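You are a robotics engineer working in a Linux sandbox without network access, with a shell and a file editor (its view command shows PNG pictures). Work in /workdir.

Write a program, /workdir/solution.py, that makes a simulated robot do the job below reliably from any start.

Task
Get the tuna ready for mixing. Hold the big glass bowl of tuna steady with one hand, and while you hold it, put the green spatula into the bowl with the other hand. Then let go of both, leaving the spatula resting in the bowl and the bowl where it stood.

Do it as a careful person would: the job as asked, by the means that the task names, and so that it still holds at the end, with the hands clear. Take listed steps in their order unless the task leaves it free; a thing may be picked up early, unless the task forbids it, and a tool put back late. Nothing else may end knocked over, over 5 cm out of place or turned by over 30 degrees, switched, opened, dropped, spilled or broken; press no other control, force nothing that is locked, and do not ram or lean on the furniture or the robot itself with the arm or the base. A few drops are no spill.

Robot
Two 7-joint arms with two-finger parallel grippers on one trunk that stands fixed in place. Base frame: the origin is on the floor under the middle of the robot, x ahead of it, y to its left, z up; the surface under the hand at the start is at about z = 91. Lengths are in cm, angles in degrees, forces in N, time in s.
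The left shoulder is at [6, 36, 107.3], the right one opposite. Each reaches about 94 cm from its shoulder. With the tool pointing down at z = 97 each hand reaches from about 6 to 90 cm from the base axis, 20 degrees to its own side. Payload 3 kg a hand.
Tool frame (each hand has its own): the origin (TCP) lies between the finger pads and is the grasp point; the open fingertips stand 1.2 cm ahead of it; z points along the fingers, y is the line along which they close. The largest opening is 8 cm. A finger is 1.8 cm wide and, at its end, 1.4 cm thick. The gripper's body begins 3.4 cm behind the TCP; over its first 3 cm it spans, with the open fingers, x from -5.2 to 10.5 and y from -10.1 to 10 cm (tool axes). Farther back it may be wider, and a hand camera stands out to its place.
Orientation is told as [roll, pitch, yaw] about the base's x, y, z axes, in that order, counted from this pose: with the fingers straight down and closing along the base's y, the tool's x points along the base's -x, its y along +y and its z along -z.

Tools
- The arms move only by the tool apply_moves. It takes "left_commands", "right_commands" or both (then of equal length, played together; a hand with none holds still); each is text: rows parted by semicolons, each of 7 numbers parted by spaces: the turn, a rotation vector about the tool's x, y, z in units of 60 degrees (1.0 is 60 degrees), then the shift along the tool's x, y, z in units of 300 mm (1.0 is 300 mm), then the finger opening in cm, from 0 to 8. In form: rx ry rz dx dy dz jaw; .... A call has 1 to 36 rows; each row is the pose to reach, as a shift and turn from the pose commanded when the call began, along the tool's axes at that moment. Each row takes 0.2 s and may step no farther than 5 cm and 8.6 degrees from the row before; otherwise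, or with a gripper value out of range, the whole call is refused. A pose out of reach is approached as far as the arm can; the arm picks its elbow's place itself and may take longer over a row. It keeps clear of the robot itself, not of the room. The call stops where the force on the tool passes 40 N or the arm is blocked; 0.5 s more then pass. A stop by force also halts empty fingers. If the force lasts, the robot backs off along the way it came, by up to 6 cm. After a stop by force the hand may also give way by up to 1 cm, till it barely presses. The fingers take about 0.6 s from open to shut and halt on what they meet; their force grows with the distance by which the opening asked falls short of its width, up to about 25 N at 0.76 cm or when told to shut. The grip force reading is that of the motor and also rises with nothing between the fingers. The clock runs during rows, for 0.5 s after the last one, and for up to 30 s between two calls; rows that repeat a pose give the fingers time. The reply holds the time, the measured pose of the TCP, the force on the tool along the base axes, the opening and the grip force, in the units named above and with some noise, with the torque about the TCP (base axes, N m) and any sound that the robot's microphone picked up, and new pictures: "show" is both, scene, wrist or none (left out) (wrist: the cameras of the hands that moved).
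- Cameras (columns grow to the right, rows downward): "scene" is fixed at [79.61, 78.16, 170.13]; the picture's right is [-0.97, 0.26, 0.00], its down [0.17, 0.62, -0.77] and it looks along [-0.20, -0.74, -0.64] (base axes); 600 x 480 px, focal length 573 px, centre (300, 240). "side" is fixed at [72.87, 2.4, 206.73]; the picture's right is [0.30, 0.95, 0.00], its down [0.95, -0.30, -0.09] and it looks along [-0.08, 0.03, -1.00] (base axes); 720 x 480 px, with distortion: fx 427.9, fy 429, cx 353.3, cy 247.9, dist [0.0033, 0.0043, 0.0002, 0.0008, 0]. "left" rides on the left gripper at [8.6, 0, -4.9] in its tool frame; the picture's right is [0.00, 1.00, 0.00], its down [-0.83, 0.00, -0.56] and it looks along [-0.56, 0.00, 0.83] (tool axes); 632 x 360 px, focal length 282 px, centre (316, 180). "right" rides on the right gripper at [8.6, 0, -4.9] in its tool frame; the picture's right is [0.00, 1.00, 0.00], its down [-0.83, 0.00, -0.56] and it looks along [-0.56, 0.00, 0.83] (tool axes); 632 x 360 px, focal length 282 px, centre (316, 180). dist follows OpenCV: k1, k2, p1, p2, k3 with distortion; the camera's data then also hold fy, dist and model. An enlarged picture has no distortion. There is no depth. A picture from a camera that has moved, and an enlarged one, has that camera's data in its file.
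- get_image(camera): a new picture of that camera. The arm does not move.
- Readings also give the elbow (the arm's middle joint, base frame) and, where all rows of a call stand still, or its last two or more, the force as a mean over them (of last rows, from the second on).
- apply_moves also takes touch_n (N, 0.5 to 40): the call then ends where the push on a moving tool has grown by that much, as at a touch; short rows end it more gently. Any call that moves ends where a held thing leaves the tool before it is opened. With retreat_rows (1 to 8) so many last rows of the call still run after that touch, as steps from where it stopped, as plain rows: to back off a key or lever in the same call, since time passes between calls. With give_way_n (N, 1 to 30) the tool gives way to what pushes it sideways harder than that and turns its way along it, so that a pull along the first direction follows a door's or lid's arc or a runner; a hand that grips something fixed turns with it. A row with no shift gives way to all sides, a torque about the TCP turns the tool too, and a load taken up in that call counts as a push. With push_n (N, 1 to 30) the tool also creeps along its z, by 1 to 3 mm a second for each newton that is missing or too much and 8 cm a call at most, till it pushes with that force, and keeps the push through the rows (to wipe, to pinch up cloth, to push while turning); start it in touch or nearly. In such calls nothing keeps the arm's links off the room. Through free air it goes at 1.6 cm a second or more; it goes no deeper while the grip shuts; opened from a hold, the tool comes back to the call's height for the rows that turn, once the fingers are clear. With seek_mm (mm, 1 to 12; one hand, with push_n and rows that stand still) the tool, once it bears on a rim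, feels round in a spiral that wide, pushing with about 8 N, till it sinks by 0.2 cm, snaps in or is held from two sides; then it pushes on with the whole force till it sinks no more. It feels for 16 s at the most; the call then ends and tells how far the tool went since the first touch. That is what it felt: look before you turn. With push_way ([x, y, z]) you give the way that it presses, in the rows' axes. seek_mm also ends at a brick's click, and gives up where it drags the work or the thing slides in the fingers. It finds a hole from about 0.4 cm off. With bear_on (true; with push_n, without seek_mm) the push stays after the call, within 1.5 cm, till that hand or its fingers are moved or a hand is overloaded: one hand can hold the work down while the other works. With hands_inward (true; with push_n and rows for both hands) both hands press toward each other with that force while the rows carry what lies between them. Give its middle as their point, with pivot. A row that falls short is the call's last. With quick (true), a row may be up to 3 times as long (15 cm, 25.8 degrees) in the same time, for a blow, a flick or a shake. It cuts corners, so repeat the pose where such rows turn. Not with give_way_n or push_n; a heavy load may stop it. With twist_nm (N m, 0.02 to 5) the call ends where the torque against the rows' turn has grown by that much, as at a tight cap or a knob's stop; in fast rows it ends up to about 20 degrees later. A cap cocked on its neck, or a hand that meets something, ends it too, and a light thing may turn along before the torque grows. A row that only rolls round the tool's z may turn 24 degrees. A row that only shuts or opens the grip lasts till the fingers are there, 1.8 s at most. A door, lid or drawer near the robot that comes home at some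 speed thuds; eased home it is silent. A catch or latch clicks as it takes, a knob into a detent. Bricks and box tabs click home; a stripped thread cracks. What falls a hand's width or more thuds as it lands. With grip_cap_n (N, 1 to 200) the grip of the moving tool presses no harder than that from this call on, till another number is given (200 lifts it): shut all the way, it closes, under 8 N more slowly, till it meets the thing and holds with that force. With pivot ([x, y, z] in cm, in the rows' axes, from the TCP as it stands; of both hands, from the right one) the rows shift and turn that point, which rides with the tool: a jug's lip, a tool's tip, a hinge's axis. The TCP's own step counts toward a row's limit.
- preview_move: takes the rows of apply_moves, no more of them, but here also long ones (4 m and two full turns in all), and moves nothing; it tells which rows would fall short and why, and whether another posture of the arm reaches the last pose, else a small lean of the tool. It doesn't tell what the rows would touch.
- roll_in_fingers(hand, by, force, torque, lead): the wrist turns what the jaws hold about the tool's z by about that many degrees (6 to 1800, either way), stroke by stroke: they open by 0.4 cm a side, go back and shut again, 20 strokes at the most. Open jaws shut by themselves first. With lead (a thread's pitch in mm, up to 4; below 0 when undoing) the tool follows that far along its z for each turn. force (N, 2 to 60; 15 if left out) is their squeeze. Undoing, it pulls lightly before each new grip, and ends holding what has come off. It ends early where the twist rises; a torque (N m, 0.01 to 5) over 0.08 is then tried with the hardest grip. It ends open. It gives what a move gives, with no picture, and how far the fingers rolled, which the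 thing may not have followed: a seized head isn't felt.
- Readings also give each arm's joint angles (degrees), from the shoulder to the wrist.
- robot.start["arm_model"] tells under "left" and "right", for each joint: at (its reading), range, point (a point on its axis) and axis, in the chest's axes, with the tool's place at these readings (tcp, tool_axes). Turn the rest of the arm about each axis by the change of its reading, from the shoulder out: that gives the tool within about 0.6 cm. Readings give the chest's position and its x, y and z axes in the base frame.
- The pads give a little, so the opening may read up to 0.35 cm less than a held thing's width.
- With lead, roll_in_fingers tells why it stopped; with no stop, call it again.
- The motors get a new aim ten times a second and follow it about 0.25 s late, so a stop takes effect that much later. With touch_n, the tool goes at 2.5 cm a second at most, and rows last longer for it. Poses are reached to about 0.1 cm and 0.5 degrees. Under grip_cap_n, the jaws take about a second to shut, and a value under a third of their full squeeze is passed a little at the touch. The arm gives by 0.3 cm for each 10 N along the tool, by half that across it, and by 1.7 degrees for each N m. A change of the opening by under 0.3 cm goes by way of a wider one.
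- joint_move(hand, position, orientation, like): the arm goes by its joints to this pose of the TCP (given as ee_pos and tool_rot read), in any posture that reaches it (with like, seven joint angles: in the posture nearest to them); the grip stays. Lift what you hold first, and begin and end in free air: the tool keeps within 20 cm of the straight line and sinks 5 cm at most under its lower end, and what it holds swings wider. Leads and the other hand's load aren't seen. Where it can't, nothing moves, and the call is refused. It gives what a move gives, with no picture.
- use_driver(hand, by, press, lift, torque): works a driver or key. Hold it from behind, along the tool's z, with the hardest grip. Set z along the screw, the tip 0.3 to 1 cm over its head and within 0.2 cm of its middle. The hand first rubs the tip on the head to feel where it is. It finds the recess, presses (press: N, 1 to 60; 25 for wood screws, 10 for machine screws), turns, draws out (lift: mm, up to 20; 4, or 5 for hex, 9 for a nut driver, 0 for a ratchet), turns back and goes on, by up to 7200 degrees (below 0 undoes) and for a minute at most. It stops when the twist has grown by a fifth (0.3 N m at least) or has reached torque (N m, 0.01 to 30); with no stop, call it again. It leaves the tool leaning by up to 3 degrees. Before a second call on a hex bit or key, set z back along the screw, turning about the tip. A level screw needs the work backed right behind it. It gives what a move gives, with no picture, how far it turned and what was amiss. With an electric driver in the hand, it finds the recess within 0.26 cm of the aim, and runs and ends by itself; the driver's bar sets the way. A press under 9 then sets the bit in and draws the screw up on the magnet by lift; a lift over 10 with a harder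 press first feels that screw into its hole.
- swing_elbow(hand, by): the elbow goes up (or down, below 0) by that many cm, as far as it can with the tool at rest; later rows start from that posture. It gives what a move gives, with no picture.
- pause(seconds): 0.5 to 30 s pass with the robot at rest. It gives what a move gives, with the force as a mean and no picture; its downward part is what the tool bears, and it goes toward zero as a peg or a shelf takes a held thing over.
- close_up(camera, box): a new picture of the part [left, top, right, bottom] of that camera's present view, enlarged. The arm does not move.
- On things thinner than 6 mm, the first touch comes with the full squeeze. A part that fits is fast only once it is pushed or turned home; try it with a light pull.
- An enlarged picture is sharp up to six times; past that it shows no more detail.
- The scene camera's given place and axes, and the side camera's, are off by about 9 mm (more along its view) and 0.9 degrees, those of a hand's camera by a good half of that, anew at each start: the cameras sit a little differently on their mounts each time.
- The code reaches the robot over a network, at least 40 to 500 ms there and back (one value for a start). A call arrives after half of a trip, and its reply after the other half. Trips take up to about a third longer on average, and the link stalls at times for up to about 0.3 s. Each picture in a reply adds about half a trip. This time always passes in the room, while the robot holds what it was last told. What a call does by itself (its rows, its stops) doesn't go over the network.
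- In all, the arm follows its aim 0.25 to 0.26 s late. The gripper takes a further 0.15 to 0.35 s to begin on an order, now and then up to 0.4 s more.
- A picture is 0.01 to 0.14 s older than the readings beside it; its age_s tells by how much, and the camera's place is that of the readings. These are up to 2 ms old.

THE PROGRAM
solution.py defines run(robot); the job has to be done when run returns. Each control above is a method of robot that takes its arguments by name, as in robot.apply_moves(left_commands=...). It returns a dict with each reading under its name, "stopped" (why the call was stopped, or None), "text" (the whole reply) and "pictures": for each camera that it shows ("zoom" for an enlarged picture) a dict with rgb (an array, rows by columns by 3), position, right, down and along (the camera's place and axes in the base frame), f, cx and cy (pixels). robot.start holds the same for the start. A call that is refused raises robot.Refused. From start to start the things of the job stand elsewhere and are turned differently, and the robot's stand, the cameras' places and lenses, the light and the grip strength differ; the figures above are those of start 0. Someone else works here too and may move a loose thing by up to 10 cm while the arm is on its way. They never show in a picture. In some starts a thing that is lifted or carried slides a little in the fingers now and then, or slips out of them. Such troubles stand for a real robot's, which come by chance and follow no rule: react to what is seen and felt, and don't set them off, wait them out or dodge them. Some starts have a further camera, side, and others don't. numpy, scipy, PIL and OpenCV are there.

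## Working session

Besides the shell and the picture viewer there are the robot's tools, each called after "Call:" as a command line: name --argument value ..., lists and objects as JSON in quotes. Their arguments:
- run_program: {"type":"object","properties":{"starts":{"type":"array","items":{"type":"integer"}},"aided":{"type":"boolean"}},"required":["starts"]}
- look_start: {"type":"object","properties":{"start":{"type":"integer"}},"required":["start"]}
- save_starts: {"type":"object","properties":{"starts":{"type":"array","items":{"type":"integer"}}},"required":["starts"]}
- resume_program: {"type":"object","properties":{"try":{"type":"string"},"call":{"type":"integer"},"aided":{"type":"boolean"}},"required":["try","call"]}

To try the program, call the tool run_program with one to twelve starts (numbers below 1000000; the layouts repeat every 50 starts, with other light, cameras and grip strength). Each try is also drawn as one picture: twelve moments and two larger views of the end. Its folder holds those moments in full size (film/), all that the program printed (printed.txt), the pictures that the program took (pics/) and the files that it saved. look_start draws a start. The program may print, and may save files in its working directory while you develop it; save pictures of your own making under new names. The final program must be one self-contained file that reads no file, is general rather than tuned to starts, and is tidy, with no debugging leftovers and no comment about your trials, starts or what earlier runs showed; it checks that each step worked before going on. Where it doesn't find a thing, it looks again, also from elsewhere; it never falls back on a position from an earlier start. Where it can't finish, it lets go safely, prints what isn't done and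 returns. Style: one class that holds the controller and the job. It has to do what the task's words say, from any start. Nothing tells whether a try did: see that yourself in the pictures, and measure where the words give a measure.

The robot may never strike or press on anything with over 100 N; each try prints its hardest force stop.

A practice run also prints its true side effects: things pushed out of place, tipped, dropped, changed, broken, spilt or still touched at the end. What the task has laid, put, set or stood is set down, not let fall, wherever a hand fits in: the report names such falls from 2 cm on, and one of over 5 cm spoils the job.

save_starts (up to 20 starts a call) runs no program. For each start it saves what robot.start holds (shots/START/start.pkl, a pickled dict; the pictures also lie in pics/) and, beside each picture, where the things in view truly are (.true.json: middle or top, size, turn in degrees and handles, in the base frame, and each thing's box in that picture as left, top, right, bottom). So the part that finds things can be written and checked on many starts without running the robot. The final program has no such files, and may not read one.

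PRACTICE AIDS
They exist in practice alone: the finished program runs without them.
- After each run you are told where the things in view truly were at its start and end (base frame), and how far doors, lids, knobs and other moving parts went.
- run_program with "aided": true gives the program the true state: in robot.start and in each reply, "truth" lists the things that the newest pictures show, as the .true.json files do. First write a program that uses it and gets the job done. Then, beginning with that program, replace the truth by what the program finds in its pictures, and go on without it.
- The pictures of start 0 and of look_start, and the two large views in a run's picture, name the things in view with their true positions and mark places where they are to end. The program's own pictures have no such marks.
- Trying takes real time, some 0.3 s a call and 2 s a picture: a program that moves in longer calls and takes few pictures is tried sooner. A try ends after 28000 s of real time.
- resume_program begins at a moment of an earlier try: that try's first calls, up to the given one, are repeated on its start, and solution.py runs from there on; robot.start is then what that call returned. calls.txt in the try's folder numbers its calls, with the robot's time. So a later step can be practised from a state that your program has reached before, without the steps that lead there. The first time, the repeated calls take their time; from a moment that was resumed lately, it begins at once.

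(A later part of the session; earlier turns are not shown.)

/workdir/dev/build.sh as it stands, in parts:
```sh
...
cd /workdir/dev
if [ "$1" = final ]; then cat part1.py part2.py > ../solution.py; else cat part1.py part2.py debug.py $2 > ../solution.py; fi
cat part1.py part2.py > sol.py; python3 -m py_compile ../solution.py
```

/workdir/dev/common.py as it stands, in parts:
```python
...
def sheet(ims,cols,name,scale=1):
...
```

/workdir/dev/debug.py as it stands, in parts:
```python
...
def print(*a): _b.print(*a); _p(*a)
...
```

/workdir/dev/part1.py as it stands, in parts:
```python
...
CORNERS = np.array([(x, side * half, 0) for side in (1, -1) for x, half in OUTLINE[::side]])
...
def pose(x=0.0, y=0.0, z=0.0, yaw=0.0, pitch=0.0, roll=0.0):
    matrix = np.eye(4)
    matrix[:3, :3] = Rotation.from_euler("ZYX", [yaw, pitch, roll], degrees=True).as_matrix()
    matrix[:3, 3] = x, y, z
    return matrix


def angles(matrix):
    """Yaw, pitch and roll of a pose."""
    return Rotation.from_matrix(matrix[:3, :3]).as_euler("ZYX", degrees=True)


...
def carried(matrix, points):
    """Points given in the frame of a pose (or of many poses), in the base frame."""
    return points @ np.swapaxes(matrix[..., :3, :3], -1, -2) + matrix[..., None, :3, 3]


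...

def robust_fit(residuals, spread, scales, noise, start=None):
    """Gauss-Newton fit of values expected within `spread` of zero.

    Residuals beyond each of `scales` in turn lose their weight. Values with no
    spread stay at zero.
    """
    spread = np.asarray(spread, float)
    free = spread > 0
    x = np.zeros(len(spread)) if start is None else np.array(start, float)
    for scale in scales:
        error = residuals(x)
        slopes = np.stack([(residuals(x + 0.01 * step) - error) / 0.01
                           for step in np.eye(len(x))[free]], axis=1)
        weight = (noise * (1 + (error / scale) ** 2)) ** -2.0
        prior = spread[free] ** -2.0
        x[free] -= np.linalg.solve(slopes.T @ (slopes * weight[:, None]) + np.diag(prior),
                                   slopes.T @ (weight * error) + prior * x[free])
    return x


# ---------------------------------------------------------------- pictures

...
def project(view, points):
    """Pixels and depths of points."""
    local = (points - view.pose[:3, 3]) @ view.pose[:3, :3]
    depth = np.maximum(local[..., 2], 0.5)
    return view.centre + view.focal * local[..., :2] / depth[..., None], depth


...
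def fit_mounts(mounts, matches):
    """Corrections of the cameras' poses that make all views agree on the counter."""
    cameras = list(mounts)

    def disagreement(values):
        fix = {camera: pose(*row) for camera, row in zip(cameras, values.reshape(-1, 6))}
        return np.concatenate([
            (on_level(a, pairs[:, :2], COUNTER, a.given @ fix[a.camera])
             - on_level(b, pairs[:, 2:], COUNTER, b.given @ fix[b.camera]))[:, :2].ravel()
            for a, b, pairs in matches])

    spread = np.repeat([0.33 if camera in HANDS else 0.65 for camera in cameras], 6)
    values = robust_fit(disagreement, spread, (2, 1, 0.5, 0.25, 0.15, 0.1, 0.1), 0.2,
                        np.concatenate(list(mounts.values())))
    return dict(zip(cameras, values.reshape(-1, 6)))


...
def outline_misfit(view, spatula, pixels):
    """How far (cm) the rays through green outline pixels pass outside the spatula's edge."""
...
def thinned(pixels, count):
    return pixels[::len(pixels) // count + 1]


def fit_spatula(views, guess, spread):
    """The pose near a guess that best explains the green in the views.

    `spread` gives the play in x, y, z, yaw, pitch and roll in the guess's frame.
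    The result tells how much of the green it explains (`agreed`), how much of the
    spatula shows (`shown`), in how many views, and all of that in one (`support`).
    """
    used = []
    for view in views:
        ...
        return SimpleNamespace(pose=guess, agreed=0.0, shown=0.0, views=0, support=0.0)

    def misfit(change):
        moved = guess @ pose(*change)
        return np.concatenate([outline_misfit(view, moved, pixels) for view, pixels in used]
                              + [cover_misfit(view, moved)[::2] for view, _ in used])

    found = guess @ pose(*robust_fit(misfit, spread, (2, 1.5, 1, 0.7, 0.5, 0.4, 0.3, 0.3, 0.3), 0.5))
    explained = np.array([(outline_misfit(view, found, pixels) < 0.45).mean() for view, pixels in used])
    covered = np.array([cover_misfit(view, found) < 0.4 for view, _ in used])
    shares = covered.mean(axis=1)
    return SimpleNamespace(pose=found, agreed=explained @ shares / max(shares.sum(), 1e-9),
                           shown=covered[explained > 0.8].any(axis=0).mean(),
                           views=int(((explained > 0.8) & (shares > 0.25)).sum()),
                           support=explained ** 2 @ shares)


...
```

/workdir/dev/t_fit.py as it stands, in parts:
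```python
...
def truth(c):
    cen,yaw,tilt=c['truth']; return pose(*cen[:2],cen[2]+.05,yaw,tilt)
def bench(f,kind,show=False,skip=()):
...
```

```bash
cd /workdir/dev && cat part2.py | sed -n '420,900p'
```

```text
        self.move(hand, hold_pose(self.bowl, *way) @ pose(z=4.5), speed=2.5)
        self.refine_bowl([hand, *self.fixed_cameras])
        self.feel_way(hand, hold_pose(self.bowl, *way))
        self.refine_bowl([hand, *self.fixed_cameras])
        self.move(hand, hold_pose(self.bowl, *way), speed=0.3)
        self.set_jaws(hand, 0, force=20, rows=9)
        self.holder = hand
        self.check_hold()

    def put_in_bowl(self):
        """Slides the blade in over the rim, lets it sink on the tuna and lays the handle on the rim."""
        hand = self.carrier
        self.check_grip()
        if not over_bowl(self.bowl, self.in_hand()):
            self.move(hand, before_bowl(self.bowl, self.best_rest()) @ self.grip, speed=1.5)
            self.check_hold()
        self.feel_way(hand, raised(self.best_rest(), 2.5) @ self.grip, force=5)
        self.check_grip()
        rest = self.best_rest() @ self.grip
        self.move(hand, raised(rest, 1.2), speed=0.4, touch=4)
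        self.check_hold()
        self.set_jaws(hand, 0, force=3, rows=10)
        self.move(hand, raised(rest, -1.2), speed=0.2, touch=2)
        self.check_hold()
        self.carrier, self.set_down = None, True
        self.withdraw(hand)

    def best_rest(self):
        """The spatula's pose in the bowl that best suits its heading and the grip as it now is."""
        rest = rest_options(self.carrier, self.bowl, self.grip)
        gaps = gap(arm_balls(self.holder, self.pose(self.holder)), arm_balls(self.carrier, rest.poses))
        cost = rest.cost + crowding(gaps) + abs(wrapped(rest.ways[:, 0] + 180 - angles(self.in_hand())[0])) / 5
        if not np.isfinite(cost).any():
            raise RuntimeError("the spatula has slid too far in the fingers")
        return rest_pose(self.bowl, *rest.ways[cost.argmin()])

    def release_bowl(self):
        if self.holder:
            hand, self.holder = self.holder, None
            self.withdraw(hand)

    # ---- putting things right

    def lay_aside(self):
        """Sets the carried spatula down on the bare counter, where it is easy to take."""
        hand = self.carrier
        grips = grip_options(self.bowl, {other: hold_options(other, self.bowl) for other in HANDS})[:4]
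        for spot in aside_spots(hand, self.grip, self.in_hand(), self.bowl, self.counter, grips)[:12]:
            way = self.way_to(raised(spot, CARRY_HEIGHT))
            if way.room > 2 and self.can_follow([(hand, step) for step in (*way.poses[8::8], spot @ self.grip)]):
                self.follow(hand, way.poses, speed=2.5)
                self.check_grip()
                self.move(hand, raised(spot @ self.grip, 8), speed=2)
                self.move(hand, raised(spot @ self.grip, -1), speed=0.5, touch=3)
                self.carrier = None
                self.withdraw(hand)
                return
        raise RuntimeError("there is no free spot for the spatula")

    def free_hands(self):
        """After a step that failed, lifts the spatula clear and gets empty hands out of the way."""
        if self.holder and not self.grips(self.holder, *RIM_WIDTH):
            self.holder = None
        if self.carrier and not self.grips(self.carrier, *HANDLE_WIDTH):
            self.carrier = None
        if self.carrier:
            for step in lift_way(self.bowl, self.in_hand())[1:] @ self.grip:
                self.move(self.carrier, step, speed=1.5)
        for hand in HANDS:
            if hand not in (self.holder, self.carrier) and self.jaws[hand] < 8:
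                self.withdraw(hand)

    def give_up(self):
        for step in (self.free_hands, self.release_bowl, self.lay_aside, self.free_hands):
            try:
                if self.carrier or step != self.lay_aside:
                    step()
            except (RuntimeError, self.robot.Refused) as trouble:
                print(f"While letting go: {trouble}")
        if self.set_down:
            print("Not done: the spatula was set down, but it wasn't seen to rest in the bowl.")
        else:
            print("Not done: the spatula hasn't been set down in the bowl.")

    # ---- checks

    def grips(self, hand, thinnest, thickest):
        return self.jaws[hand] == 0 and thinnest < self.readings[f"{hand}_gripper_width"] < thickest

    def check_hold(self):
        if not self.grips(self.holder, *RIM_WIDTH):
            raise RuntimeError("the fingers don't hold the bowl's rim")

    def check_grip(self, cameras=None):
        """Finds how the spatula now sits in the fingers; a narrow grip has it on edge."""
        on_edge = pose(roll=90 if self.grips(self.carrier, 0, 1.5) else 0)
        fit = fit_spatula(self.look(cameras, learn=False), self.in_hand() @ on_edge, (2, 0.3, 2, 1.5, 12, 2))
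        if fit.agreed < 0.7:
            raise RuntimeError("the spatula isn't where it should be in the fingers")
        self.grip = on_edge @ np.linalg.inv(fit.pose) @ self.pose(self.carrier)

    def refine_bowl(self, cameras):
        centre, score = fit_bowl(self.look(cameras), self.bowl, 2)
        if score < RIM_SHOWS:
            raise RuntimeError("the bowl is no longer where it was seen")
        self.bowl = centre

    def refine_spatula(self, cameras):
        spread = (2, 2, 0, 8, 0, 0) if lies_flat(self.spatula) else (1, 1, 1, 4, 4, 8)
        fit = fit_spatula(self.look(cameras), self.spatula, spread)
        shift, turn = difference(upright(fit.pose), upright(self.spatula))
        if fit.agreed < AGREES or shift > 2 or turn > 12:
            raise RuntimeError("the spatula is no longer where it was seen")
        self.spatula = fit.pose

    # ---- looking

    def look(self, cameras=None, learn=True):
        views = [make_view(camera, self.robot.get_image(camera=camera)["pictures"][camera])
                 for camera in cameras or self.mounts]
        return self.learn(views) if learn else self.corrected(views)

    def learn(self, views):
        """Refines the cameras' mounts from the counter's pattern in new views."""
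        for view in self.corrected(views):
            if view.camera in self.fixed_cameras and len(self.patterns) >= 8:
                continue
            pattern = counter_pattern(view)
            found = [(view, other, match_patterns(pattern, known)) for other, known in self.patterns
                     if view.camera in HANDS or other.camera != view.camera]
            found.sort(key=lambda match: -len(match[2]))
            self.matches += [match for match in found[:4] if len(match[2]) >= 6]
            if len(self.patterns) < 8:
                self.patterns.append((view, pattern))
        if self.matches:
            self.mounts = fit_mounts(self.mounts, self.matches)
        return self.corrected(views)

    def corrected(self, views):
        for view in views:
            view.pose = view.given @ pose(*self.mounts[view.camera])
        return views

    def survey(self, views):
        """Finds what no hand has, looking from further places as long as a thing is missing."""
        outlooks = [(hand, pose(x, y * SIDE[hand], COUNTER + 35, yaw * SIDE[hand], pitch))
                    for x, y, yaw, pitch in ((42, 38, 0, 0), (42, 14, 0, 15), (58, 20, -25, 10), (45, 45, 40, 15))
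                    for hand in HANDS if hand not in (self.holder, self.carrier)]
        while True:
            bowl = self.bowl if self.holder else search_bowl(views)
            spatula = self.spatula if self.carrier else search_spatula(views)
            if bowl is not None and spatula is not None:
                break
            if not outlooks:
                raise RuntimeError(f"can't find the {'bowl' if bowl is None else 'spatula'}")
            hand, outlook = outlooks.pop(0)
            if self.can_follow([(hand, outlook)]):
                self.move(hand, outlook)
                views = views[-6:] + self.look([hand, *self.fixed_cameras])
                self.park(hand)
        self.bowl, self.spatula = bowl, spatula
        if not self.carrier:
            self.counter = counter_map(views, spatula)

    @staticmethod
    def bowl_outlook(hand, hold):
        return within_reach(hand, hold @ pose(x=-2, z=15))

    @staticmethod
    def spatula_outlook(hand, taking):
        return within_reach(hand, pose(*taking[:2, 3], taking[2, 3] + 20, angles(taking)[0]))

    # ---- moving

    def pose(self, hand):
        roll, pitch, yaw = self.readings[f"{hand}_tool_rot"]
        return pose(*self.readings[f"{hand}_ee_pos"], yaw, pitch, roll)

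    def yaw(self, hand):
        """The hand's yaw, with the whole turns that its last joint implies."""
        now = self.pose(hand)
        rough = easy_yaw(hand, now) + SIDE[hand] * (self.readings[f"{hand}_joint angles"][6] + 45)
        return rough + wrapped(angles(now)[0] - rough)

    def in_hand(self):
        """The pose of the carried spatula."""
        return self.pose(self.carrier) @ np.linalg.inv(self.grip)

    def rows(self, hand, poses):
        """Poses as the text of a command; the turn goes on smoothly past half a turn."""
        relative = np.linalg.inv(self.pose(hand)) @ np.array(poses)
        rows, last = [], np.zeros(3)
        for step in relative:
            turn = Rotation.from_matrix(step[:3, :3]).as_rotvec(degrees=True)
            other_way = turn * (1 - 360 / max(np.linalg.norm(turn), 1e-9))
            last = min((turn, other_way), key=lambda option: np.linalg.norm(option - last))
            numbers = [*(TOOL_AXES @ last / 60), *(TOOL_AXES @ step[:3, 3] / 30), self.jaws[hand]]
            rows.append(" ".join(f"{number:.4f}" for number in numbers))
        return "; ".join(rows)

    def can_follow(self, steps):
        """Asks the robot whether its arms can go through (hand, pose) steps, one after the other."""
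        tracks = {hand: [self.pose(hand)] for hand in HANDS}
        for hand, goal in steps:
            start_yaw = self.yaw(hand) if len(tracks[hand]) == 1 else None
            way = way_between(hand, tracks[hand][-1], goal, np.linspace(0, 1, 9), start_yaw)
            turn = 8 * difference(way[0], way[1])[1]
            for step in way[[8] if turn < 60 else [4, 8] if turn < 120 else [2, 4, 6, 8]]:
                tracks[hand].append(step)
                tracks[OTHER[hand]].append(tracks[OTHER[hand]][-1])
        try:
            reply = self.robot.preview_move(
                **{f"{hand}_commands": self.rows(hand, tracks[hand][1:]) for hand in HANDS})
        except self.robot.Refused:
            return True
        return "fall short" not in reply["text"]

    def command(self, hand, poses, **options):
        reply = self.robot.apply_moves(**{f"{hand}_commands": self.rows(hand, poses)}, **options)
        self.readings.update(reply)
        if self.carrier and not self.grips(self.carrier, *HANDLE_WIDTH):
            raise RuntimeError("the spatula has slipped out of the fingers")
        return reply["stopped"]

    def follow(self, hand, way, speed=3.5, touch=None):
        """Goes through closely spaced poses at `speed` cm a row, starting and ending gently.

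        With `touch`, it tells whether the hand got to the end without meeting that force.
        """
        steps = [max(shift / speed, turn / min(7, 2.5 * speed), 1e-6)
                 for shift, turn in map(difference, way[:-1], way[1:])]
        marks = np.r_[0, np.cumsum(steps)]
        ramp = [0.3, 0.7] if marks[-1] > 3 and not touch else []
        paces = np.r_[ramp, np.ones(int(np.ceil(marks[-1] - 2 * sum(ramp)))), ramp[::-1]]
        poses = []
        for place in np.interp(np.cumsum(paces) / paces.sum() * marks[-1], marks, np.arange(len(way))):
            i = min(int(place), len(way) - 2)
            step = np.linalg.inv(way[i]) @ way[i + 1]
            part = pose(*(step[:3, 3] * (place - i)))
            part[:3, :3] = Rotation.from_rotvec(
                Rotation.from_matrix(step[:3, :3]).as_rotvec() * (place - i)).as_matrix()
            poses.append(way[i] @ part)
        for chunk in np.array_split(np.array(poses), (len(poses) - 1) // 24 + 1):
            stopped = self.command(hand, chunk, **({"touch_n": touch} if touch else {}))
            if stopped and touch:
                return False
            shift, turn = difference(self.pose(hand), chunk[-1])
            if stopped or shift > 2 or turn > 6:
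                raise RuntimeError(f"the {hand} arm didn't get where it was sent ({stopped})")
        return True

    def move(self, hand, goal, speed=3.5, jaw=None, touch=None):
        if jaw is not None:
            self.jaws[hand] = jaw
        way = way_between(hand, self.pose(hand), goal, np.linspace(0, 1, 13), self.yaw(hand))
        return self.follow(hand, way, speed, touch)

    def feel_way(self, hand, goal, force=3):
        """A slow move through what should be free air."""
        if not self.move(hand, goal, speed=0.5, touch=force):
            raise RuntimeError(f"the {hand} hand met something on its way")

    def way_to(self, spatula):
        hand = self.carrier
        return carry_way(hand, self.grip, self.in_hand(), spatula, self.bowl,
                         self.pose(OTHER[hand]), self.yaw(hand))

    def lower_to_counter(self, hand, goal):
        """Feels for the counter with the open fingertips and stays just above it."""
        self.feel_way(hand, raised(goal, 1.5))
        self.move(hand, raised(goal, -0.6), speed=0.2, touch=2.5)
        height = self.pose(hand)[2, 3] - goal[2, 3]
        if height > 0.45:
            raise RuntimeError(f"the {hand} hand met something on its way")
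        self.move(hand, raised(goal, max(height + 0.04, -0.3)), speed=0.2)

    def set_jaws(self, hand, opening, force=200, rows=5):
        self.jaws[hand] = opening
        self.command(hand, [self.pose(hand)] * rows, grip_cap_n=force)

    def withdraw(self, hand):
        """Opens the fingers, draws them out upward and parks the hand."""
        if self.jaws[hand] < OPEN - 1:
            self.set_jaws(hand, OPEN - 1)
        now = self.pose(hand)
        if now[2, 3] < COUNTER + 22:
            self.move(hand, now @ pose(z=3), speed=1)
            self.move(hand, within_reach(hand, raised(now, COUNTER + 25 - now[2, 3])), speed=2.5)
        self.park(hand)

    def park(self, hand):
        if difference(self.pose(hand), park_pose(hand))[0] > 1 or self.jaws[hand] < 8:
            self.move(hand, park_pose(hand), jaw=8.0)


def run(robot):
    TunaJob(robot).run()
```

```bash
cd /workdir/dev && cat debug.py t_fit.py t_fit2.py t_per.py t_roll.py collect2.py common.py; ls cases ../runs
```

```text
# ================= development logging =================
import time as _time, traceback as _tb, builtins as _b
np.set_printoptions(precision=2, suppress=True, linewidth=250)
_LOG = open('log.txt', 'w')
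def _p(*a): _b.print(*a, file=_LOG, flush=True)
def print(*a): _b.print(*a); _p(*a)
class _Spy:
    def __init__(s, r):
        s.r = r; s.start = r.start; s.Refused = r.Refused; s.T = {}; s.n = 0; s.t = 0; s.see(r.start)
        if NO_SIDE:
            s.start = dict(r.start); s.start['pictures'] = {k: v for k, v in r.start['pictures'].items() if k != 'side'}
    def see(s, o):
        s.t = o.get('time', s.t)
        for t in o.get('truth', []):
            if t['name'] in ('glass mixing bowl', 'green spatula'):
                old = s.T.get(t['name']); s.T[t['name']] = t
    def __getattr__(s, k):
        def f(**a):
            s.n += 1
            try: o = getattr(s.r, k)(**a)
            except s.r.Refused as e: _p('   REFUSED', k, e); raise
            s.see(o)
            if k == 'preview_move' and 'every row is in reach' not in o['text']: _p('   preview', o['text'][:400])
            if k == 'apply_moves':
                extra = [l for l in o['text'].split('\n') if not l.startswith(('left_', 'right_', 'chest', 'time', 'left joints', 'right joints')) and 'changed by as much' not in l]
                if extra: _p('   call', s.n, 't', s.t, extra)
            return o
        return f
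def _sp(T): return np.r_[T[:3, 3], angles(T)]
class Dev(TunaJob):
    def tr(s, n):
        t = s.robot.T.get(n); return t and (t['centre'], t['yaw'], t['tilt'])
    def log(s, *a): _p('[%d %.0fs]' % (s.robot.n, s.robot.t), *a)
    def hand(s, h): return h, _sp(s.pose(h)), 'w', s.readings[h + '_gripper_width'], s.readings[h + '_grip_force'], 'F', s.readings[h + '_ft_force'], 'M', s.readings[h + '_torque']
    def survey(s, v):
        super().survey(v); s.log('survey bowl', s.bowl, s.tr('glass mixing bowl'), 'spat', _sp(s.spatula), s.tr('green spatula'))
    def refine_bowl(s, v):
        try: super().refine_bowl(v)
        finally: s.log('bowl', s.bowl, s.tr('glass mixing bowl'))
    def refine_spatula(s, v):
        try: super().refine_spatula(v)
        finally: s.log('spat', _sp(s.spatula), s.tr('green spatula'), 'agreed %.2f' % _LAST[0].agreed)
    def check_grip(s, *a):
        try: super().check_grip(*a)
        finally: s.log('grip', _sp(s.grip), 'spat', _sp(s.in_hand()), s.tr('green spatula'), 'agreed %.2f' % _LAST[0].agreed)
    def choose_grip(s):
        p = super().choose_grip(); s.log('option', p.name, round(float(p.cost), 1)); return p
    def take_hold(s, h, w):
        s.log('hold', h, w, 'spat', _sp(s.in_hand())); super().take_hold(h, w)
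    def lay_aside(s):
        s.log('lay aside'); super().lay_aside()
    def set_jaws(s, h, o, **k):
        s.log('before jaws', o, k, *s.hand(h)) if s.carrier == h or (s.set_down and s.holder and h != s.holder) else None
        super().set_jaws(h, o, **k)
        if (s.carrier == h or s.set_down) and s.robot.T and TRUTH_LOOK: s.robot.get_image(camera=h); s.log('   true', s.tr('green spatula'))
        elif o == 0: s.log('jaws', o, *s.hand(h), s.readings[h + '_joint angles'])
_LAST = [None]; _fit = fit_spatula
def fit_spatula(*a):
    _LAST[0] = _fit(*a); return _LAST[0]
NO_SIDE = False; TRUTH_LOOK = True; JOB = Dev
def run(robot):
    t = _time.process_time(); j = JOB(_Spy(robot)); j.run(); _p('cpu %.1f' % (_time.process_time() - t))
from common import *
from part1 import *
import pickle,sys
np.set_printoptions(precision=1,suppress=True,linewidth=200)
C=[c for f in sorted(glob.glob('cases/*.pkl')) for c in pickle.load(open(f,'rb'))]
for c in C:
    for v in c['views']: v.to_green=v.to_green.astype(np.float32)
def fit2(views,guess,spread,about=0,cover=0,s0=0.05,s1=0.004,k=3,fin=1.5):
    used=[]
    for view in views:
        near=[line for line in view.outlines if outline_misfit(view,guess,thinned(line,30)).min()<3]
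        if near: used.append((view,thinned(np.vstack(near),100)))
    if not used: return guess
    sig=[s0+s1*np.linalg.norm(carried(guess,CORNERS)-v.pose[:3,3],axis=1).min() for v,_ in used]
    sigma=np.concatenate([np.full(len(p),s) for s,(v,p) in zip(sig,used)])
    ch=lambda c: guess@pose(about)@pose(*c)@pose(-about)
    def misfit(c):
        m=ch(c); return np.concatenate([outline_misfit(v,m,p) for v,p in used])
    return ch(robust_fit(misfit,spread,[np.maximum(s,fin*sigma) for s in (2,1.5,1,.7,.5,.35,.25,.15,.1,.1)],k*sigma))
def truth(c):
    cen,yaw,tilt=c['truth']; return pose(*cen[:2],cen[2]+.05,yaw,tilt)
def bench(f,kind,show=False,skip=()):
    rng=np.random.default_rng(0); E=[]
    for c in C:
        if c['kind']!=kind: continue
        T=truth(c); V=[v for v in c['views'] if v.camera not in skip]; es=[]
        for k in range(3):
            if kind=='grip': g=T@pose(-9)@pose(rng.normal()*.7,0,rng.normal()*.15,0,(0,8,-8)[k])@pose(9)
            else: g=T@pose(rng.normal()*.4,rng.normal()*.4,0,rng.normal()*1)
            d=np.linalg.inv(T@pose(-9))@f(V,g)@pose(-9); es.append(np.r_[d[:3,3],angles(d)])
        es=np.array(es); E.append(es)
        if show: print(c['run'],c['n'],c['name'],len(V),es[:,0],es[:,2],es[:,4])
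    E=abs(np.vstack(E)); return np.percentile(E,[50,90,100],axis=0).T.round(2).tolist()
if __name__=='__main__':
    print('old',bench(lambda V,g: fit_spatula(V,g,(2,.3,2,1.5,12,2)).pose,'grip'))
    for kw in ({},dict(k=5),dict(k=8),dict(s0=.1),dict(fin=3),dict(s1=.002),dict(s0=.1,s1=.002,k=5)):
        print(kw,bench(lambda V,g: fit2(V,g,(1,.3,.3,1.5,10,2),-9,**kw),'grip'))
    bench(lambda V,g: fit2(V,g,(1,.3,.3,1.5,10,2),-9),'grip',True)
    print('old',bench(lambda V,g: fit_spatula(V,g,(2,2,0,8,0,0)).pose,'spat'))
    for kw in ({},dict(k=8),dict(s0=.1,s1=.002,k=5)):
      for sx in (2,.5):
        print(kw,sx,bench(lambda V,g: fit2(V,g,(sx,2,0,8,0,0),**kw),'spat'))
from t_fit import *
def fit3(views,guess,spread,about=0,s0=0.05,s1=0.004,k=4,fin=1.5,sat=3,sched=(2,1.5,1,.7,.5,.35,.25,.15,.1,.1),starts=(0,)):
    used=[]
    for view in views:
        near=[line for line in view.outlines if outline_misfit(view,guess,thinned(line,30)).min()<3]
        if near: used.append((view,thinned(np.vstack(near),100)))
    if not used: return guess
    sig=[s0+s1*np.linalg.norm(carried(guess,CORNERS)-v.pose[:3,3],axis=1).min() for v,_ in used]
    sigma=np.concatenate([np.full(len(p),s) for s,(v,p) in zip(sig,used)])
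    ch=lambda c: guess@pose(about)@pose(*c)@pose(-about)
    def misfit(c):
        m=ch(c); e=np.concatenate([outline_misfit(v,m,p) for v,p in used])/sigma
        return np.where(e<0,sat*np.tanh(e/sat),e)
    sp=np.array(spread,float)
    def cost(c):
        e=misfit(c); return (fin**2*(e/fin)**2/(1+(e/fin)**2)).sum()/k**2+((c/np.where(sp>0,sp,1))**2).sum()
    return ch(min((robust_fit(misfit,spread,[np.maximum(s/sigma,fin) for s in sched],k,(0,0,0,0,p,0)) for p in starts),key=cost))
if __name__=='__main__':
  for kw in ({},dict(sat=1.5),dict(sat=6),dict(sat=1.5,k=2.5),dict(sat=2,sched=(1,.7,.5,.35,.25,.15,.1,.1,.1,.1,.1,.1)),dict(sat=2,starts=(0,-9,9)),dict(sat=2,k=2.5,starts=(0,-9,9)),dict(sat=2,k=2.5,s0=.1,s1=.003,starts=(0,-9,9))):
    print(kw,bench(lambda V,g: fit3(V,g,(1,.3,.3,1.5,10,2),-9,**kw),'grip'),flush=True)
from common import *
import sys,time
from part1 import *
np.set_printoptions(precision=2,suppress=True,linewidth=200)
def views_of(d,skip=()):
    V=[make_view(n,p) for n,p in d['pictures'].items() if n not in skip]
    P=[counter_pattern(v) for v in V]
    M=[(V[i],V[j],match_patterns(P[i],P[j])) for i,j in itertools.combinations(range(len(V)),2)]
    m=fit_mounts({v.camera:np.zeros(6) for v in V},[x for x in M if len(x[2])])
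    for v in V: v.pose=v.given@pose(*m[v.camera])
    return V
if __name__=='__main__':
  for skip in ((),('side',)):
    EB=[];ES=[];SC=[];TT=[]
    for s in starts():
        d,T=load(s); t=time.time(); V=views_of(d,skip)
        C=np.array(T['glass mixing bowl']['centre'][:2]); sp=T['green spatula']
        c=search_bowl(V); f=search_spatula(V); TT.append(time.time()-t)
        sc=fit_bowl(V,C,1)[1]; false=max(fit_bowl(V,C+o,2.5)[1] for o in ([7,0],[0,7],[-7,0],[0,-7]))
        SC.append((sc,false))
        eb=np.linalg.norm(c-C) if c is not None else 99
        es=(np.linalg.norm(f[:3,3]-sp['centre']),abs(wrapped(angles(f)[0]-sp['yaw']))) if f is not None else (99,99)
        EB.append(eb);ES.append(es)
        if eb>.8 or es[0]>.9 or es[1]>2: print(s,skip,'bowl %.2f score %.2f false %.2f'%(eb,sc,false),'spat',np.array(es))
    print('bowl',np.percentile(EB,[50,90,100]),'spat',np.percentile(ES,[50,90,100],axis=0).T,'score',np.percentile(SC,[0,10,50,100],axis=0).T,'time',np.percentile(TT,[50,100]))
from common import *
from part1 import *
from PIL import Image
import sys,time
np.set_printoptions(precision=2,suppress=True,linewidth=200)
sp_=lambda T: np.r_[T[:3,3],angles(T)]
def pic(f):
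    j=json.load(open(f[:-4]+'.json')); j['rgb']=np.array(Image.open(f).convert('RGB')); return j
def run_views(run,nums):
    fs=sorted(glob.glob(f'/workdir/runs/{run}/pics/*.png'))
    cam=lambda f: os.path.basename(f)[4:-4]
    V0=[make_view(cam(f),pic(f)) for f in fs if os.path.basename(f).startswith('000')]
    V=[make_view(cam(f),pic(f)) for f in fs if int(os.path.basename(f)[:3]) in nums]
    A=V0+V; P=[counter_pattern(v) for v in A]
    M=[(A[i],A[j],match_patterns(P[i],P[j])) for i,j in itertools.combinations(range(len(A)),2) if A[i].camera!=A[j].camera]
    m=fit_mounts({v.camera:np.zeros(6) for v in V0},[x for x in M if len(x[2])])
    for v in A: v.pose=v.given@pose(*m[v.camera])
    return V
if __name__=='__main__':
    print(json.load(open('/workdir/runs/007_start1/pics/091_scene.json')))
    V=run_views('007_start1',range(91,95))
    print([(v.camera,len(v.outlines)) for v in V])
    for g in spatula_guesses(V)[:6]:
        for roll in (0,70,-70):
            f=fit_spatula(V,g@pose(roll=roll),(5,5,3,20,15,30)); print(sp_(g),roll,sp_(f.pose),f.sure,f.views,round(f.support,2),round(f.agreed,2),round(f.shown,2))
# fits of finished aided runs, with their views and the truth
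from t_roll import *
from sol import TunaJob
import pickle,re,ast,sys
os.makedirs('cases',exist_ok=True)
for run in sorted(os.listdir('/workdir/runs')):
    R_=f'/workdir/runs/{run}'
    if os.path.exists(f'cases/{run}.pkl') or not os.path.exists(R_+'/log.txt') or run.startswith('009'): continue
    fs=sorted(glob.glob(R_+'/pics/*.png')); cam=lambda f: os.path.basename(f)[4:-4]
    f0=[f for f in fs if os.path.basename(f).startswith('000')]; f1=[f for f in fs if f not in f0]
    calls=[l.split() for l in open(R_+'/calls.txt')]; gi=[int(c[0]) for c in calls if c[-1]=='get_image']
    if len(gi)!=len(f1): print('skip',run,len(gi),len(f1)); continue
    file=dict(zip(gi,f1))
    class R: start={'pictures':{cam(f):None for f in f0}}
    j=TunaJob(R); j.learn([make_view(cam(f),pic(f)) for f in f0])
    out=[]; name=None
    for l in open(R_+'/log.txt'):
        m=re.match(r'\[(\d+) \d+s\] (\w+)',l)
        if not m: continue
        n,kind=int(m[1]),m[2]
        if kind=='option': name=l.split('option ')[1].rsplit(' ',1)[0]
        if kind not in('grip','spat','bowl','survey') or n not in file: continue
        ns=[n]
        while ns[0]-1 in file and cam(file[ns[0]-1]) not in [cam(file[k]) for k in ns]: ns.insert(0,ns[0]-1)
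        V=[make_view(cam(file[k]),pic(file[k])) for k in ns]
        j.learn(V) if kind!='grip' else j.corrected(V)
        tr=re.findall(r'\(\[[^\]]*\], [-\d.]+, [-\d.]+\)',l)
        if kind!='bowl' and tr and len(out)<14:
            for v in V: v.grey=v.tuna=None; v.to_green=v.to_green.astype(np.float16)
            out.append(dict(run=run,n=n,kind=kind,name=name,views=V,truth=ast.literal_eval(tr[-1])))
    pickle.dump(out,open(f'cases/{run}.pkl','wb')); print(run,len(out))
import pickle, json, glob, os, numpy as np, cv2
def load(s):
    d=pickle.load(open(f'/workdir/shots/{s}/start.pkl','rb'))
    T={}
    for f in glob.glob(f'/workdir/shots/{s}/pics/*.true.json'):
        for t in json.load(open(f))['things']: T[t['name']]=t
    return d,T
def starts(): return sorted(int(x) for x in os.listdir('/workdir/shots'))
def sheet(ims,cols,name,scale=1):
    h=max(i.shape[0] for i in ims); w=max(i.shape[1] for i in ims)
    rows=(len(ims)+cols-1)//cols
    o=np.zeros((rows*h,cols*w,3),np.uint8)
    for k,i in enumerate(ims):
        o[k//cols*h:k//cols*h+i.shape[0],k%cols*w:k%cols*w+i.shape[1]]=i
    if scale!=1: o=cv2.resize(o,None,fx=scale,fy=scale,interpolation=cv2.INTER_AREA)
    cv2.imwrite(name,o[:,:,::-1])
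../runs:
002_start0
003_start0
004_start0
007_start0
007_start1
007_start2
007_start3
008_start1
008_start11
008_start3
008_start7
009_start5
009_start9
010_start11
010_start19
010_start57
010_start8

cases:
008_start1.pkl
008_start11.pkl
008_start3.pkl
008_start7.pkl
010_start11.pkl
010_start19.pkl
010_start57.pkl
010_start8.pkl
```

```bash
cd /workdir/dev && cp part1.py old/part1_c.py && cp part2.py old/part2_c.py && python3 - <<'EOF'
s=open('part1.py').read()
a=s.index('def fit_spatula(views, guess, spread):'); b=s.index('    explained = np.array([(outline_misfit')
new='''def fit_spatula(views, guess, spread, about=0.0, pitches=(0,)):
    """The pose near a guess that best explains the green in the views.

    `spread` gives the play in x, y, z, yaw, pitch and roll of the point `about` on the
    guess's axis, and the fit begins at each of `pitches`. The result tells how much of
    the green it explains (`agreed`), how much of the spatula shows (`shown`), in how
    many views, and all of that in one (`support`).
    """
    used = []
    for view in views:
        near = [line for line in view.outlines
                if outline_misfit(view, guess, thinned(line, 30)).min() < 3]
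        if near:
            used.append((view, thinned(np.vstack(near), 100)))
    if not used:
        return SimpleNamespace(pose=guess, agreed=0.0, shown=0.0, views=0, support=0.0)
    blur = np.concatenate([
        np.full(len(pixels), 0.05 + 0.004 * np.linalg.norm(carried(guess, CORNERS) - view.pose[:3, 3], axis=1).min())
        for view, pixels in used])

    def moved(change):
        return guess @ pose(about) @ pose(*change) @ pose(-about)

    def misfit(change):
        # An outline inside the edge may be that of something in front, so it counts little.
        errors = np.concatenate([outline_misfit(view, moved(change), pixels) for view, pixels in used]) / blur
        return np.where(errors < 0, 2 * np.tanh(errors / 2), errors)

    scales = [np.maximum(scale / blur, 1.5) for scale in (2, 1.5, 1, 0.7, 0.5, 0.35, 0.25, 0.15, 0.1, 0.1)]
    fits = [robust_fit(misfit, spread, scales, 3, (0, 0, 0, 0, pitch, 0)) for pitch in pitches]
    found = moved(min(fits, key=lambda fit: fit.cost).values)
'''
s=s[:a]+new+s[b:]
s=s.replace('''                                   slopes.T @ (weight * error) + prior * x[free])
    return x
''','''                                   slopes.T @ (weight * error) + prior * x[free])
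    squares = residuals(x) ** 2
    cost = (squares / (1 + squares / scales[-1] ** 2)).sum() / noise ** 2 + ((x[free] / spread[free]) ** 2).sum()
    return SimpleNamespace(values=x, cost=cost)
''')
s=s.replace('''    values = robust_fit(disagreement, spread, (2, 1, 0.5, 0.25, 0.15, 0.1, 0.1), 0.2,
                        np.concatenate(list(mounts.values())))
    return dict(zip(cameras, values.reshape(-1, 6)))''','''    fit = robust_fit(disagreement, spread, (2, 1, 0.5, 0.25, 0.15, 0.1, 0.1), 0.2,
                     np.concatenate(list(mounts.values())))
    return dict(zip(cameras, fit.values.reshape(-1, 6)))''')
s=s.replace("def robust_fit(residuals, spread, scales, noise, start=None):","def robust_fit(residuals, spread, scales, noise, start):")
s=s.replace("    x = np.zeros(len(spread)) if start is None else np.array(start, float)\n","    x = np.array(start, float)\n")
open('part1.py','w').write(s)
EOF
cat > t_fit4.py <<'EOF'
from t_fit import *
print('grip',bench(lambda V,g: fit_spatula(V,g,(1,.3,.3,1.5,10,2),-9,(0,-9,9)).pose,'grip',True))
print('flat',bench(lambda V,g: fit_spatula(V,g,(2,2,0,8,0,0)).pose,'spat'))
EOF
(python3 t_fit4.py > /tmp/f4.txt 2>&1 &) ; timeout 550 python3 t_per.py; cat /tmp/f4.txt
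```

```text
65 () bowl 0.77 score 4.30 false 0.45 spat [1.06 0.08]
106 () bowl 0.81 score 5.73 false 0.53 spat [0.84 0.  ]
bowl [0.3  0.54 0.81] spat [[0.31 0.59 1.06]
 [0.37 0.9  1.26]] score [[3.07 3.4  4.5  5.93]
 [0.33 0.38 0.45 0.61]] time [1.09 1.85]
1 ('side',) bowl 0.59 score 2.97 false 0.38 spat [99 99]
2 ('side',) bowl 0.28 score 4.50 false 0.39 spat [99 99]
6 ('side',) bowl 0.43 score 3.43 false 0.49 spat [99 99]
10 ('side',) bowl 0.18 score 3.65 false 0.47 spat [99 99]
51 ('side',) bowl 0.45 score 2.16 false 0.59 spat [99 99]
52 ('side',) bowl 0.11 score 3.50 false 0.35 spat [99 99]
56 ('side',) bowl 0.36 score 4.51 false 0.53 spat [99 99]
59 ('side',) bowl 0.44 score 4.20 false 0.48 spat [99 99]
60 ('side',) bowl 0.18 score 3.35 false 0.53 spat [99 99]
61 ('side',) bowl 0.20 score 3.77 false 0.60 spat [99 99]
65 ('side',) bowl 0.71 score 3.32 false 0.48 spat [1.15 0.09]
101 ('side',) bowl 0.18 score 2.72 false 0.46 spat [99 99]
102 ('side',) bowl 0.06 score 4.03 false 0.46 spat [99 99]
106 ('side',) bowl 0.92 score 4.81 false 0.56 spat [0.81 0.25]
109 ('side',) bowl 0.42 score 4.27 false 0.45 spat [99 99]
110 ('side',) bowl 0.06 score 3.84 false 0.60 spat [99 99]
bowl [0.31 0.67 0.92] spat [[ 0.44 99.   99.  ]
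 [ 0.48 99.   99.  ]] score [[1.96 2.79 3.61 5.16]
 [0.34 0.39 0.46 0.65]] time [0.65 1.5 ]
008_start1 16 ('left', 23, (35, 180)) 1 [ 0.1  0.5 -0.5] [-0.1 -0.  -0. ] [-1.   1.6 -2.8]
008_start1 18 ('left', 23, (35, 180)) 1 [ 0.5 -0.3 -0.6] [ 0.  -0.2 -0.1] [ 2.3 -0.4 -2. ]
008_start1 39 ('left', 23, (35, 180)) 4 [-0.4 -0.2 -0.1] [-0.1 -0.2 -0.1] [-12.1 -11.9 -12.2]
008_start1 46 ('left', 23, (35, 180)) 4 [ 0.3  0.  -0.1] [0.1 0.2 0. ] [-14.4 -12.5 -15.6]
008_start11 16 ('right', 23, (5, 180)) 1 [ 0.3 -0.3 -0.5] [-0.1 -0.2 -0.1] [ 0.8 -1.4 -3. ]
008_start11 18 ('right', 23, (5, 180)) 1 [-0.6  0.1 -0.3] [-0.1 -0.  -0.1] [-2.   1.2 -1.2]
008_start11 38 ('right', 23, (5, 180)) 4 [-0.   0.7 -0.6] [-0.1  0.   0. ] [-0.7  3.  -1.9]
008_start11 70 ('right', 23, (5, 180)) 4 [0.5 0.3 0.2] [-0.1 -0.1 -0.1] [2.1 1.4 0.8]
008_start11 102 ('right', 23, (5, 180)) 4 [0.8 0.4 0.1] [-0.  -0.2 -0.1] [ 2.2  0.7 -0.8]
008_start11 134 ('right', 23, (5, 180)) 4 [-0.1  0.5 -0.3] [-0.1 -0.1 -0.2] [-1.   1.9 -2.1]
008_start11 166 ('right', 23, (5, 180)) 4 [0.1 0.9 0.2] [-0.3 -0.1 -0.2] [-0.8  2.9 -0.8]
008_start3 16 ('left', 23, (10, 0)) 1 [-0.3 -0.3 -0.3] [-0.2 -0.3 -0.2] [-0.8  0.6 -0.3]
008_start3 18 ('left', 23, (10, 0)) 1 [-0.2 -0.2 -0.2] [-0.2 -0.2 -0.2] [-0.2 -0.1 -0.6]
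008_start3 38 ('left', 23, (10, 0)) 4 [-0.1 -0.  -0. ] [ 0. -0. -0.] [-0.2 -0.2 -0.4]
008_start3 45 ('left', 23, (10, 0)) 4 [-0.3 -0.2 -0.3] [-0.1 -0.1 -0. ] [0.2 0.2 0.3]
008_start7 16 ('right', 23, (5, 180)) 1 [-0.2  0.  -0.1] [ 0.2 -0.1  0. ] [-0.  -0.6 -1.6]
008_start7 62 ('right', 23, (5, 180)) 1 [ 0.1 -0.5  0. ] [-0.1 -0.2 -0.1] [-0.9 -2.9 -1.6]
008_start7 64 ('right', 23, (5, 180)) 1 [-0.1  0.7 -0.7] [-0.1 -0.2 -0.1] [-1.4  1.2 -2.7]
010_start11 16 ('right', 23, (5, 180)) 1 [-1.1 -0.2 -0.4] [-0.1 -0.  -0. ] [-3.7  0.1 -1.4]
010_start11 18 ('right', 23, (5, 180)) 1 [ 0.   0.8 -0.1] [-0.1  0.1 -0. ] [1.2 5.4 0.3]
010_start11 38 ('right', 23, (5, 180)) 4 [ 0.6  0.3 -0.1] [-0.1 -0.2 -0.3] [ 1.9  0.9 -1.1]
010_start11 45 ('right', 23, (5, 180)) 4 [-0. -0. -0.] [-0.2 -0.2 -0.2] [-0.1 -0.3 -0.1]
010_start19 16 ('right', 23, (20, 0)) 1 [-0.4 -1.  -0.3] [-0.2  0.1 -0.2] [ 0.   0.6 -0.1]
010_start19 18 ('right', 23, (20, 0)) 1 [-1.5 -0.7 -0.4] [ 0.2 -0.1 -0.2] [1.1 0.4 0.1]
010_start19 38 ('right', 23, (20, 0)) 4 [-0.8 -1.  -1. ] [-0.  0.  0.] [0.2 0.3 0.3]
010_start19 45 ('right', 23, (20, 0)) 4 [-0.2 -0.2 -0.1] [-0.1 -0.1 -0.1] [-0.1 -0.1 -0.1]
010_start57 16 ('right', 23, (5, 180)) 1 [ 0.2 -0.7  0.2] [-0.1 -0.2 -0.1] [-0.7 -3.6 -1.5]
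010_start57 18 ('right', 23, (5, 180)) 1 [-0.3  1.5 -0. ] [-0.1 -0.2 -0.2] [-1.4  4.  -2.2]
010_start57 39 ('right', 23, (5, 180)) 4 [0.2 0.2 0.1] [-0.  -0.  -0.1] [ 0.2  0.3 -0.7]
010_start57 46 ('right', 23, (5, 180)) 4 [ 0.1  0.1 -0.1] [-0.3 -0.2 -0.2] [-0.9 -0.8 -0.7]
010_start8 16 ('left', 23, (35, 180)) 1 [-0.2  0.4 -0.5] [-0.2 -0.1 -0. ] [-2.1  0.9 -2.7]
010_start8 18 ('left', 23, (35, 180)) 1 [-0.4  0.2 -1. ] [ 0.1 -0.1 -0.2] [ 1.4  2.  -3.1]
010_start8 39 ('left', 23, (35, 180)) 4 [ 0.2 -0.4 -1. ] [-0.1  0.2 -0.2] [ -2.2  -1.9 -15.5]
010_start8 46 ('left', 23, (35, 180)) 4 [-0.1 -0.  -0.9] [-0.  -0.2  0.1] [ -2.7  -2.  -16.2]
grip [[0.26, 0.83, 1.53], [0.07, 0.32, 0.56], [0.12, 0.23, 0.3], [0.32, 0.8, 1.6], [1.07, 3.68, 16.22], [0.06, 0.24, 3.02]]
flat [[0.13, 0.26, 0.89], [0.06, 0.21, 0.26], [0.0, 0.0, 0.0], [0.38, 0.65, 2.24], [0.0, 0.0, 0.0], [0.0, 0.0, 0.0]]
```

```bash
cd /workdir/dev && cat > t_show.py <<'EOF'
from t_fit import *
from PIL import Image
import json
def files(run,n):
    R_=f'/workdir/runs/{run}'
    fs=sorted(glob.glob(R_+'/pics/*.png')); f1=[f for f in fs if not os.path.basename(f).startswith('000')]
    calls=[l.split() for l in open(R_+'/calls.txt')]; gi=[int(c[0]) for c in calls if c[-1]=='get_image']
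    file=dict(zip(gi,f1)); return {os.path.basename(file[k])[4:-4]:file[k] for k in range(n-3,n+1) if k in file}
ims=[]
for c in C:
    if (c['run'],c['n']) in (('008_start1',39),('010_start8',39)):
        T=truth(c); F=files(c['run'],c['n']); g=T@pose(-9)@pose(pitch=-8)@pose(9)
        f=fit_spatula(c['views'],g,(1,.3,.3,1.5,10,2),-9,(0,-9,9))
        print(c['truth'],f.agreed,f.shown,f.views,angles(f.pose))
        for v in c['views']:
            im=np.array(Image.open(F[v.camera]).convert('RGB'))
            im=cv2.resize(im,None,fx=2,fy=2)
            for P,col in ((T,(255,0,0)),(f.pose,(0,0,255))):
                px=project(v,carried(P,CORNERS))[0]*2+.5
                cv2.polylines(im,[px.astype(np.int32)],True,col,1)
            for l in v.outlines:
                for p in l[::2]: im[int(p[1]*2),int(p[0]*2)]=(255,255,0)
            ctr=np.clip(project(v,T[None,:3,3])[0][0]*2,[250,200],v.size*2-[250,200]).astype(int)
            ims.append(im[ctr[1]-200:ctr[1]+200,ctr[0]-250:ctr[0]+250])
sheet(ims,4,'/workdir/view/show.png')
EOF
python3 t_show.py
```

```text
([66.6, -1.1, 112.5], -30.0, 16) 0.9656626506024095 0.8325358851674641 1 [-30.3   3.6   0.1]
([54.3, 13.7, 118.8], -20.0, 16) 0.8430769230769232 0.8181818181818182 1 [-21.3   0.5  -0.2]
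```

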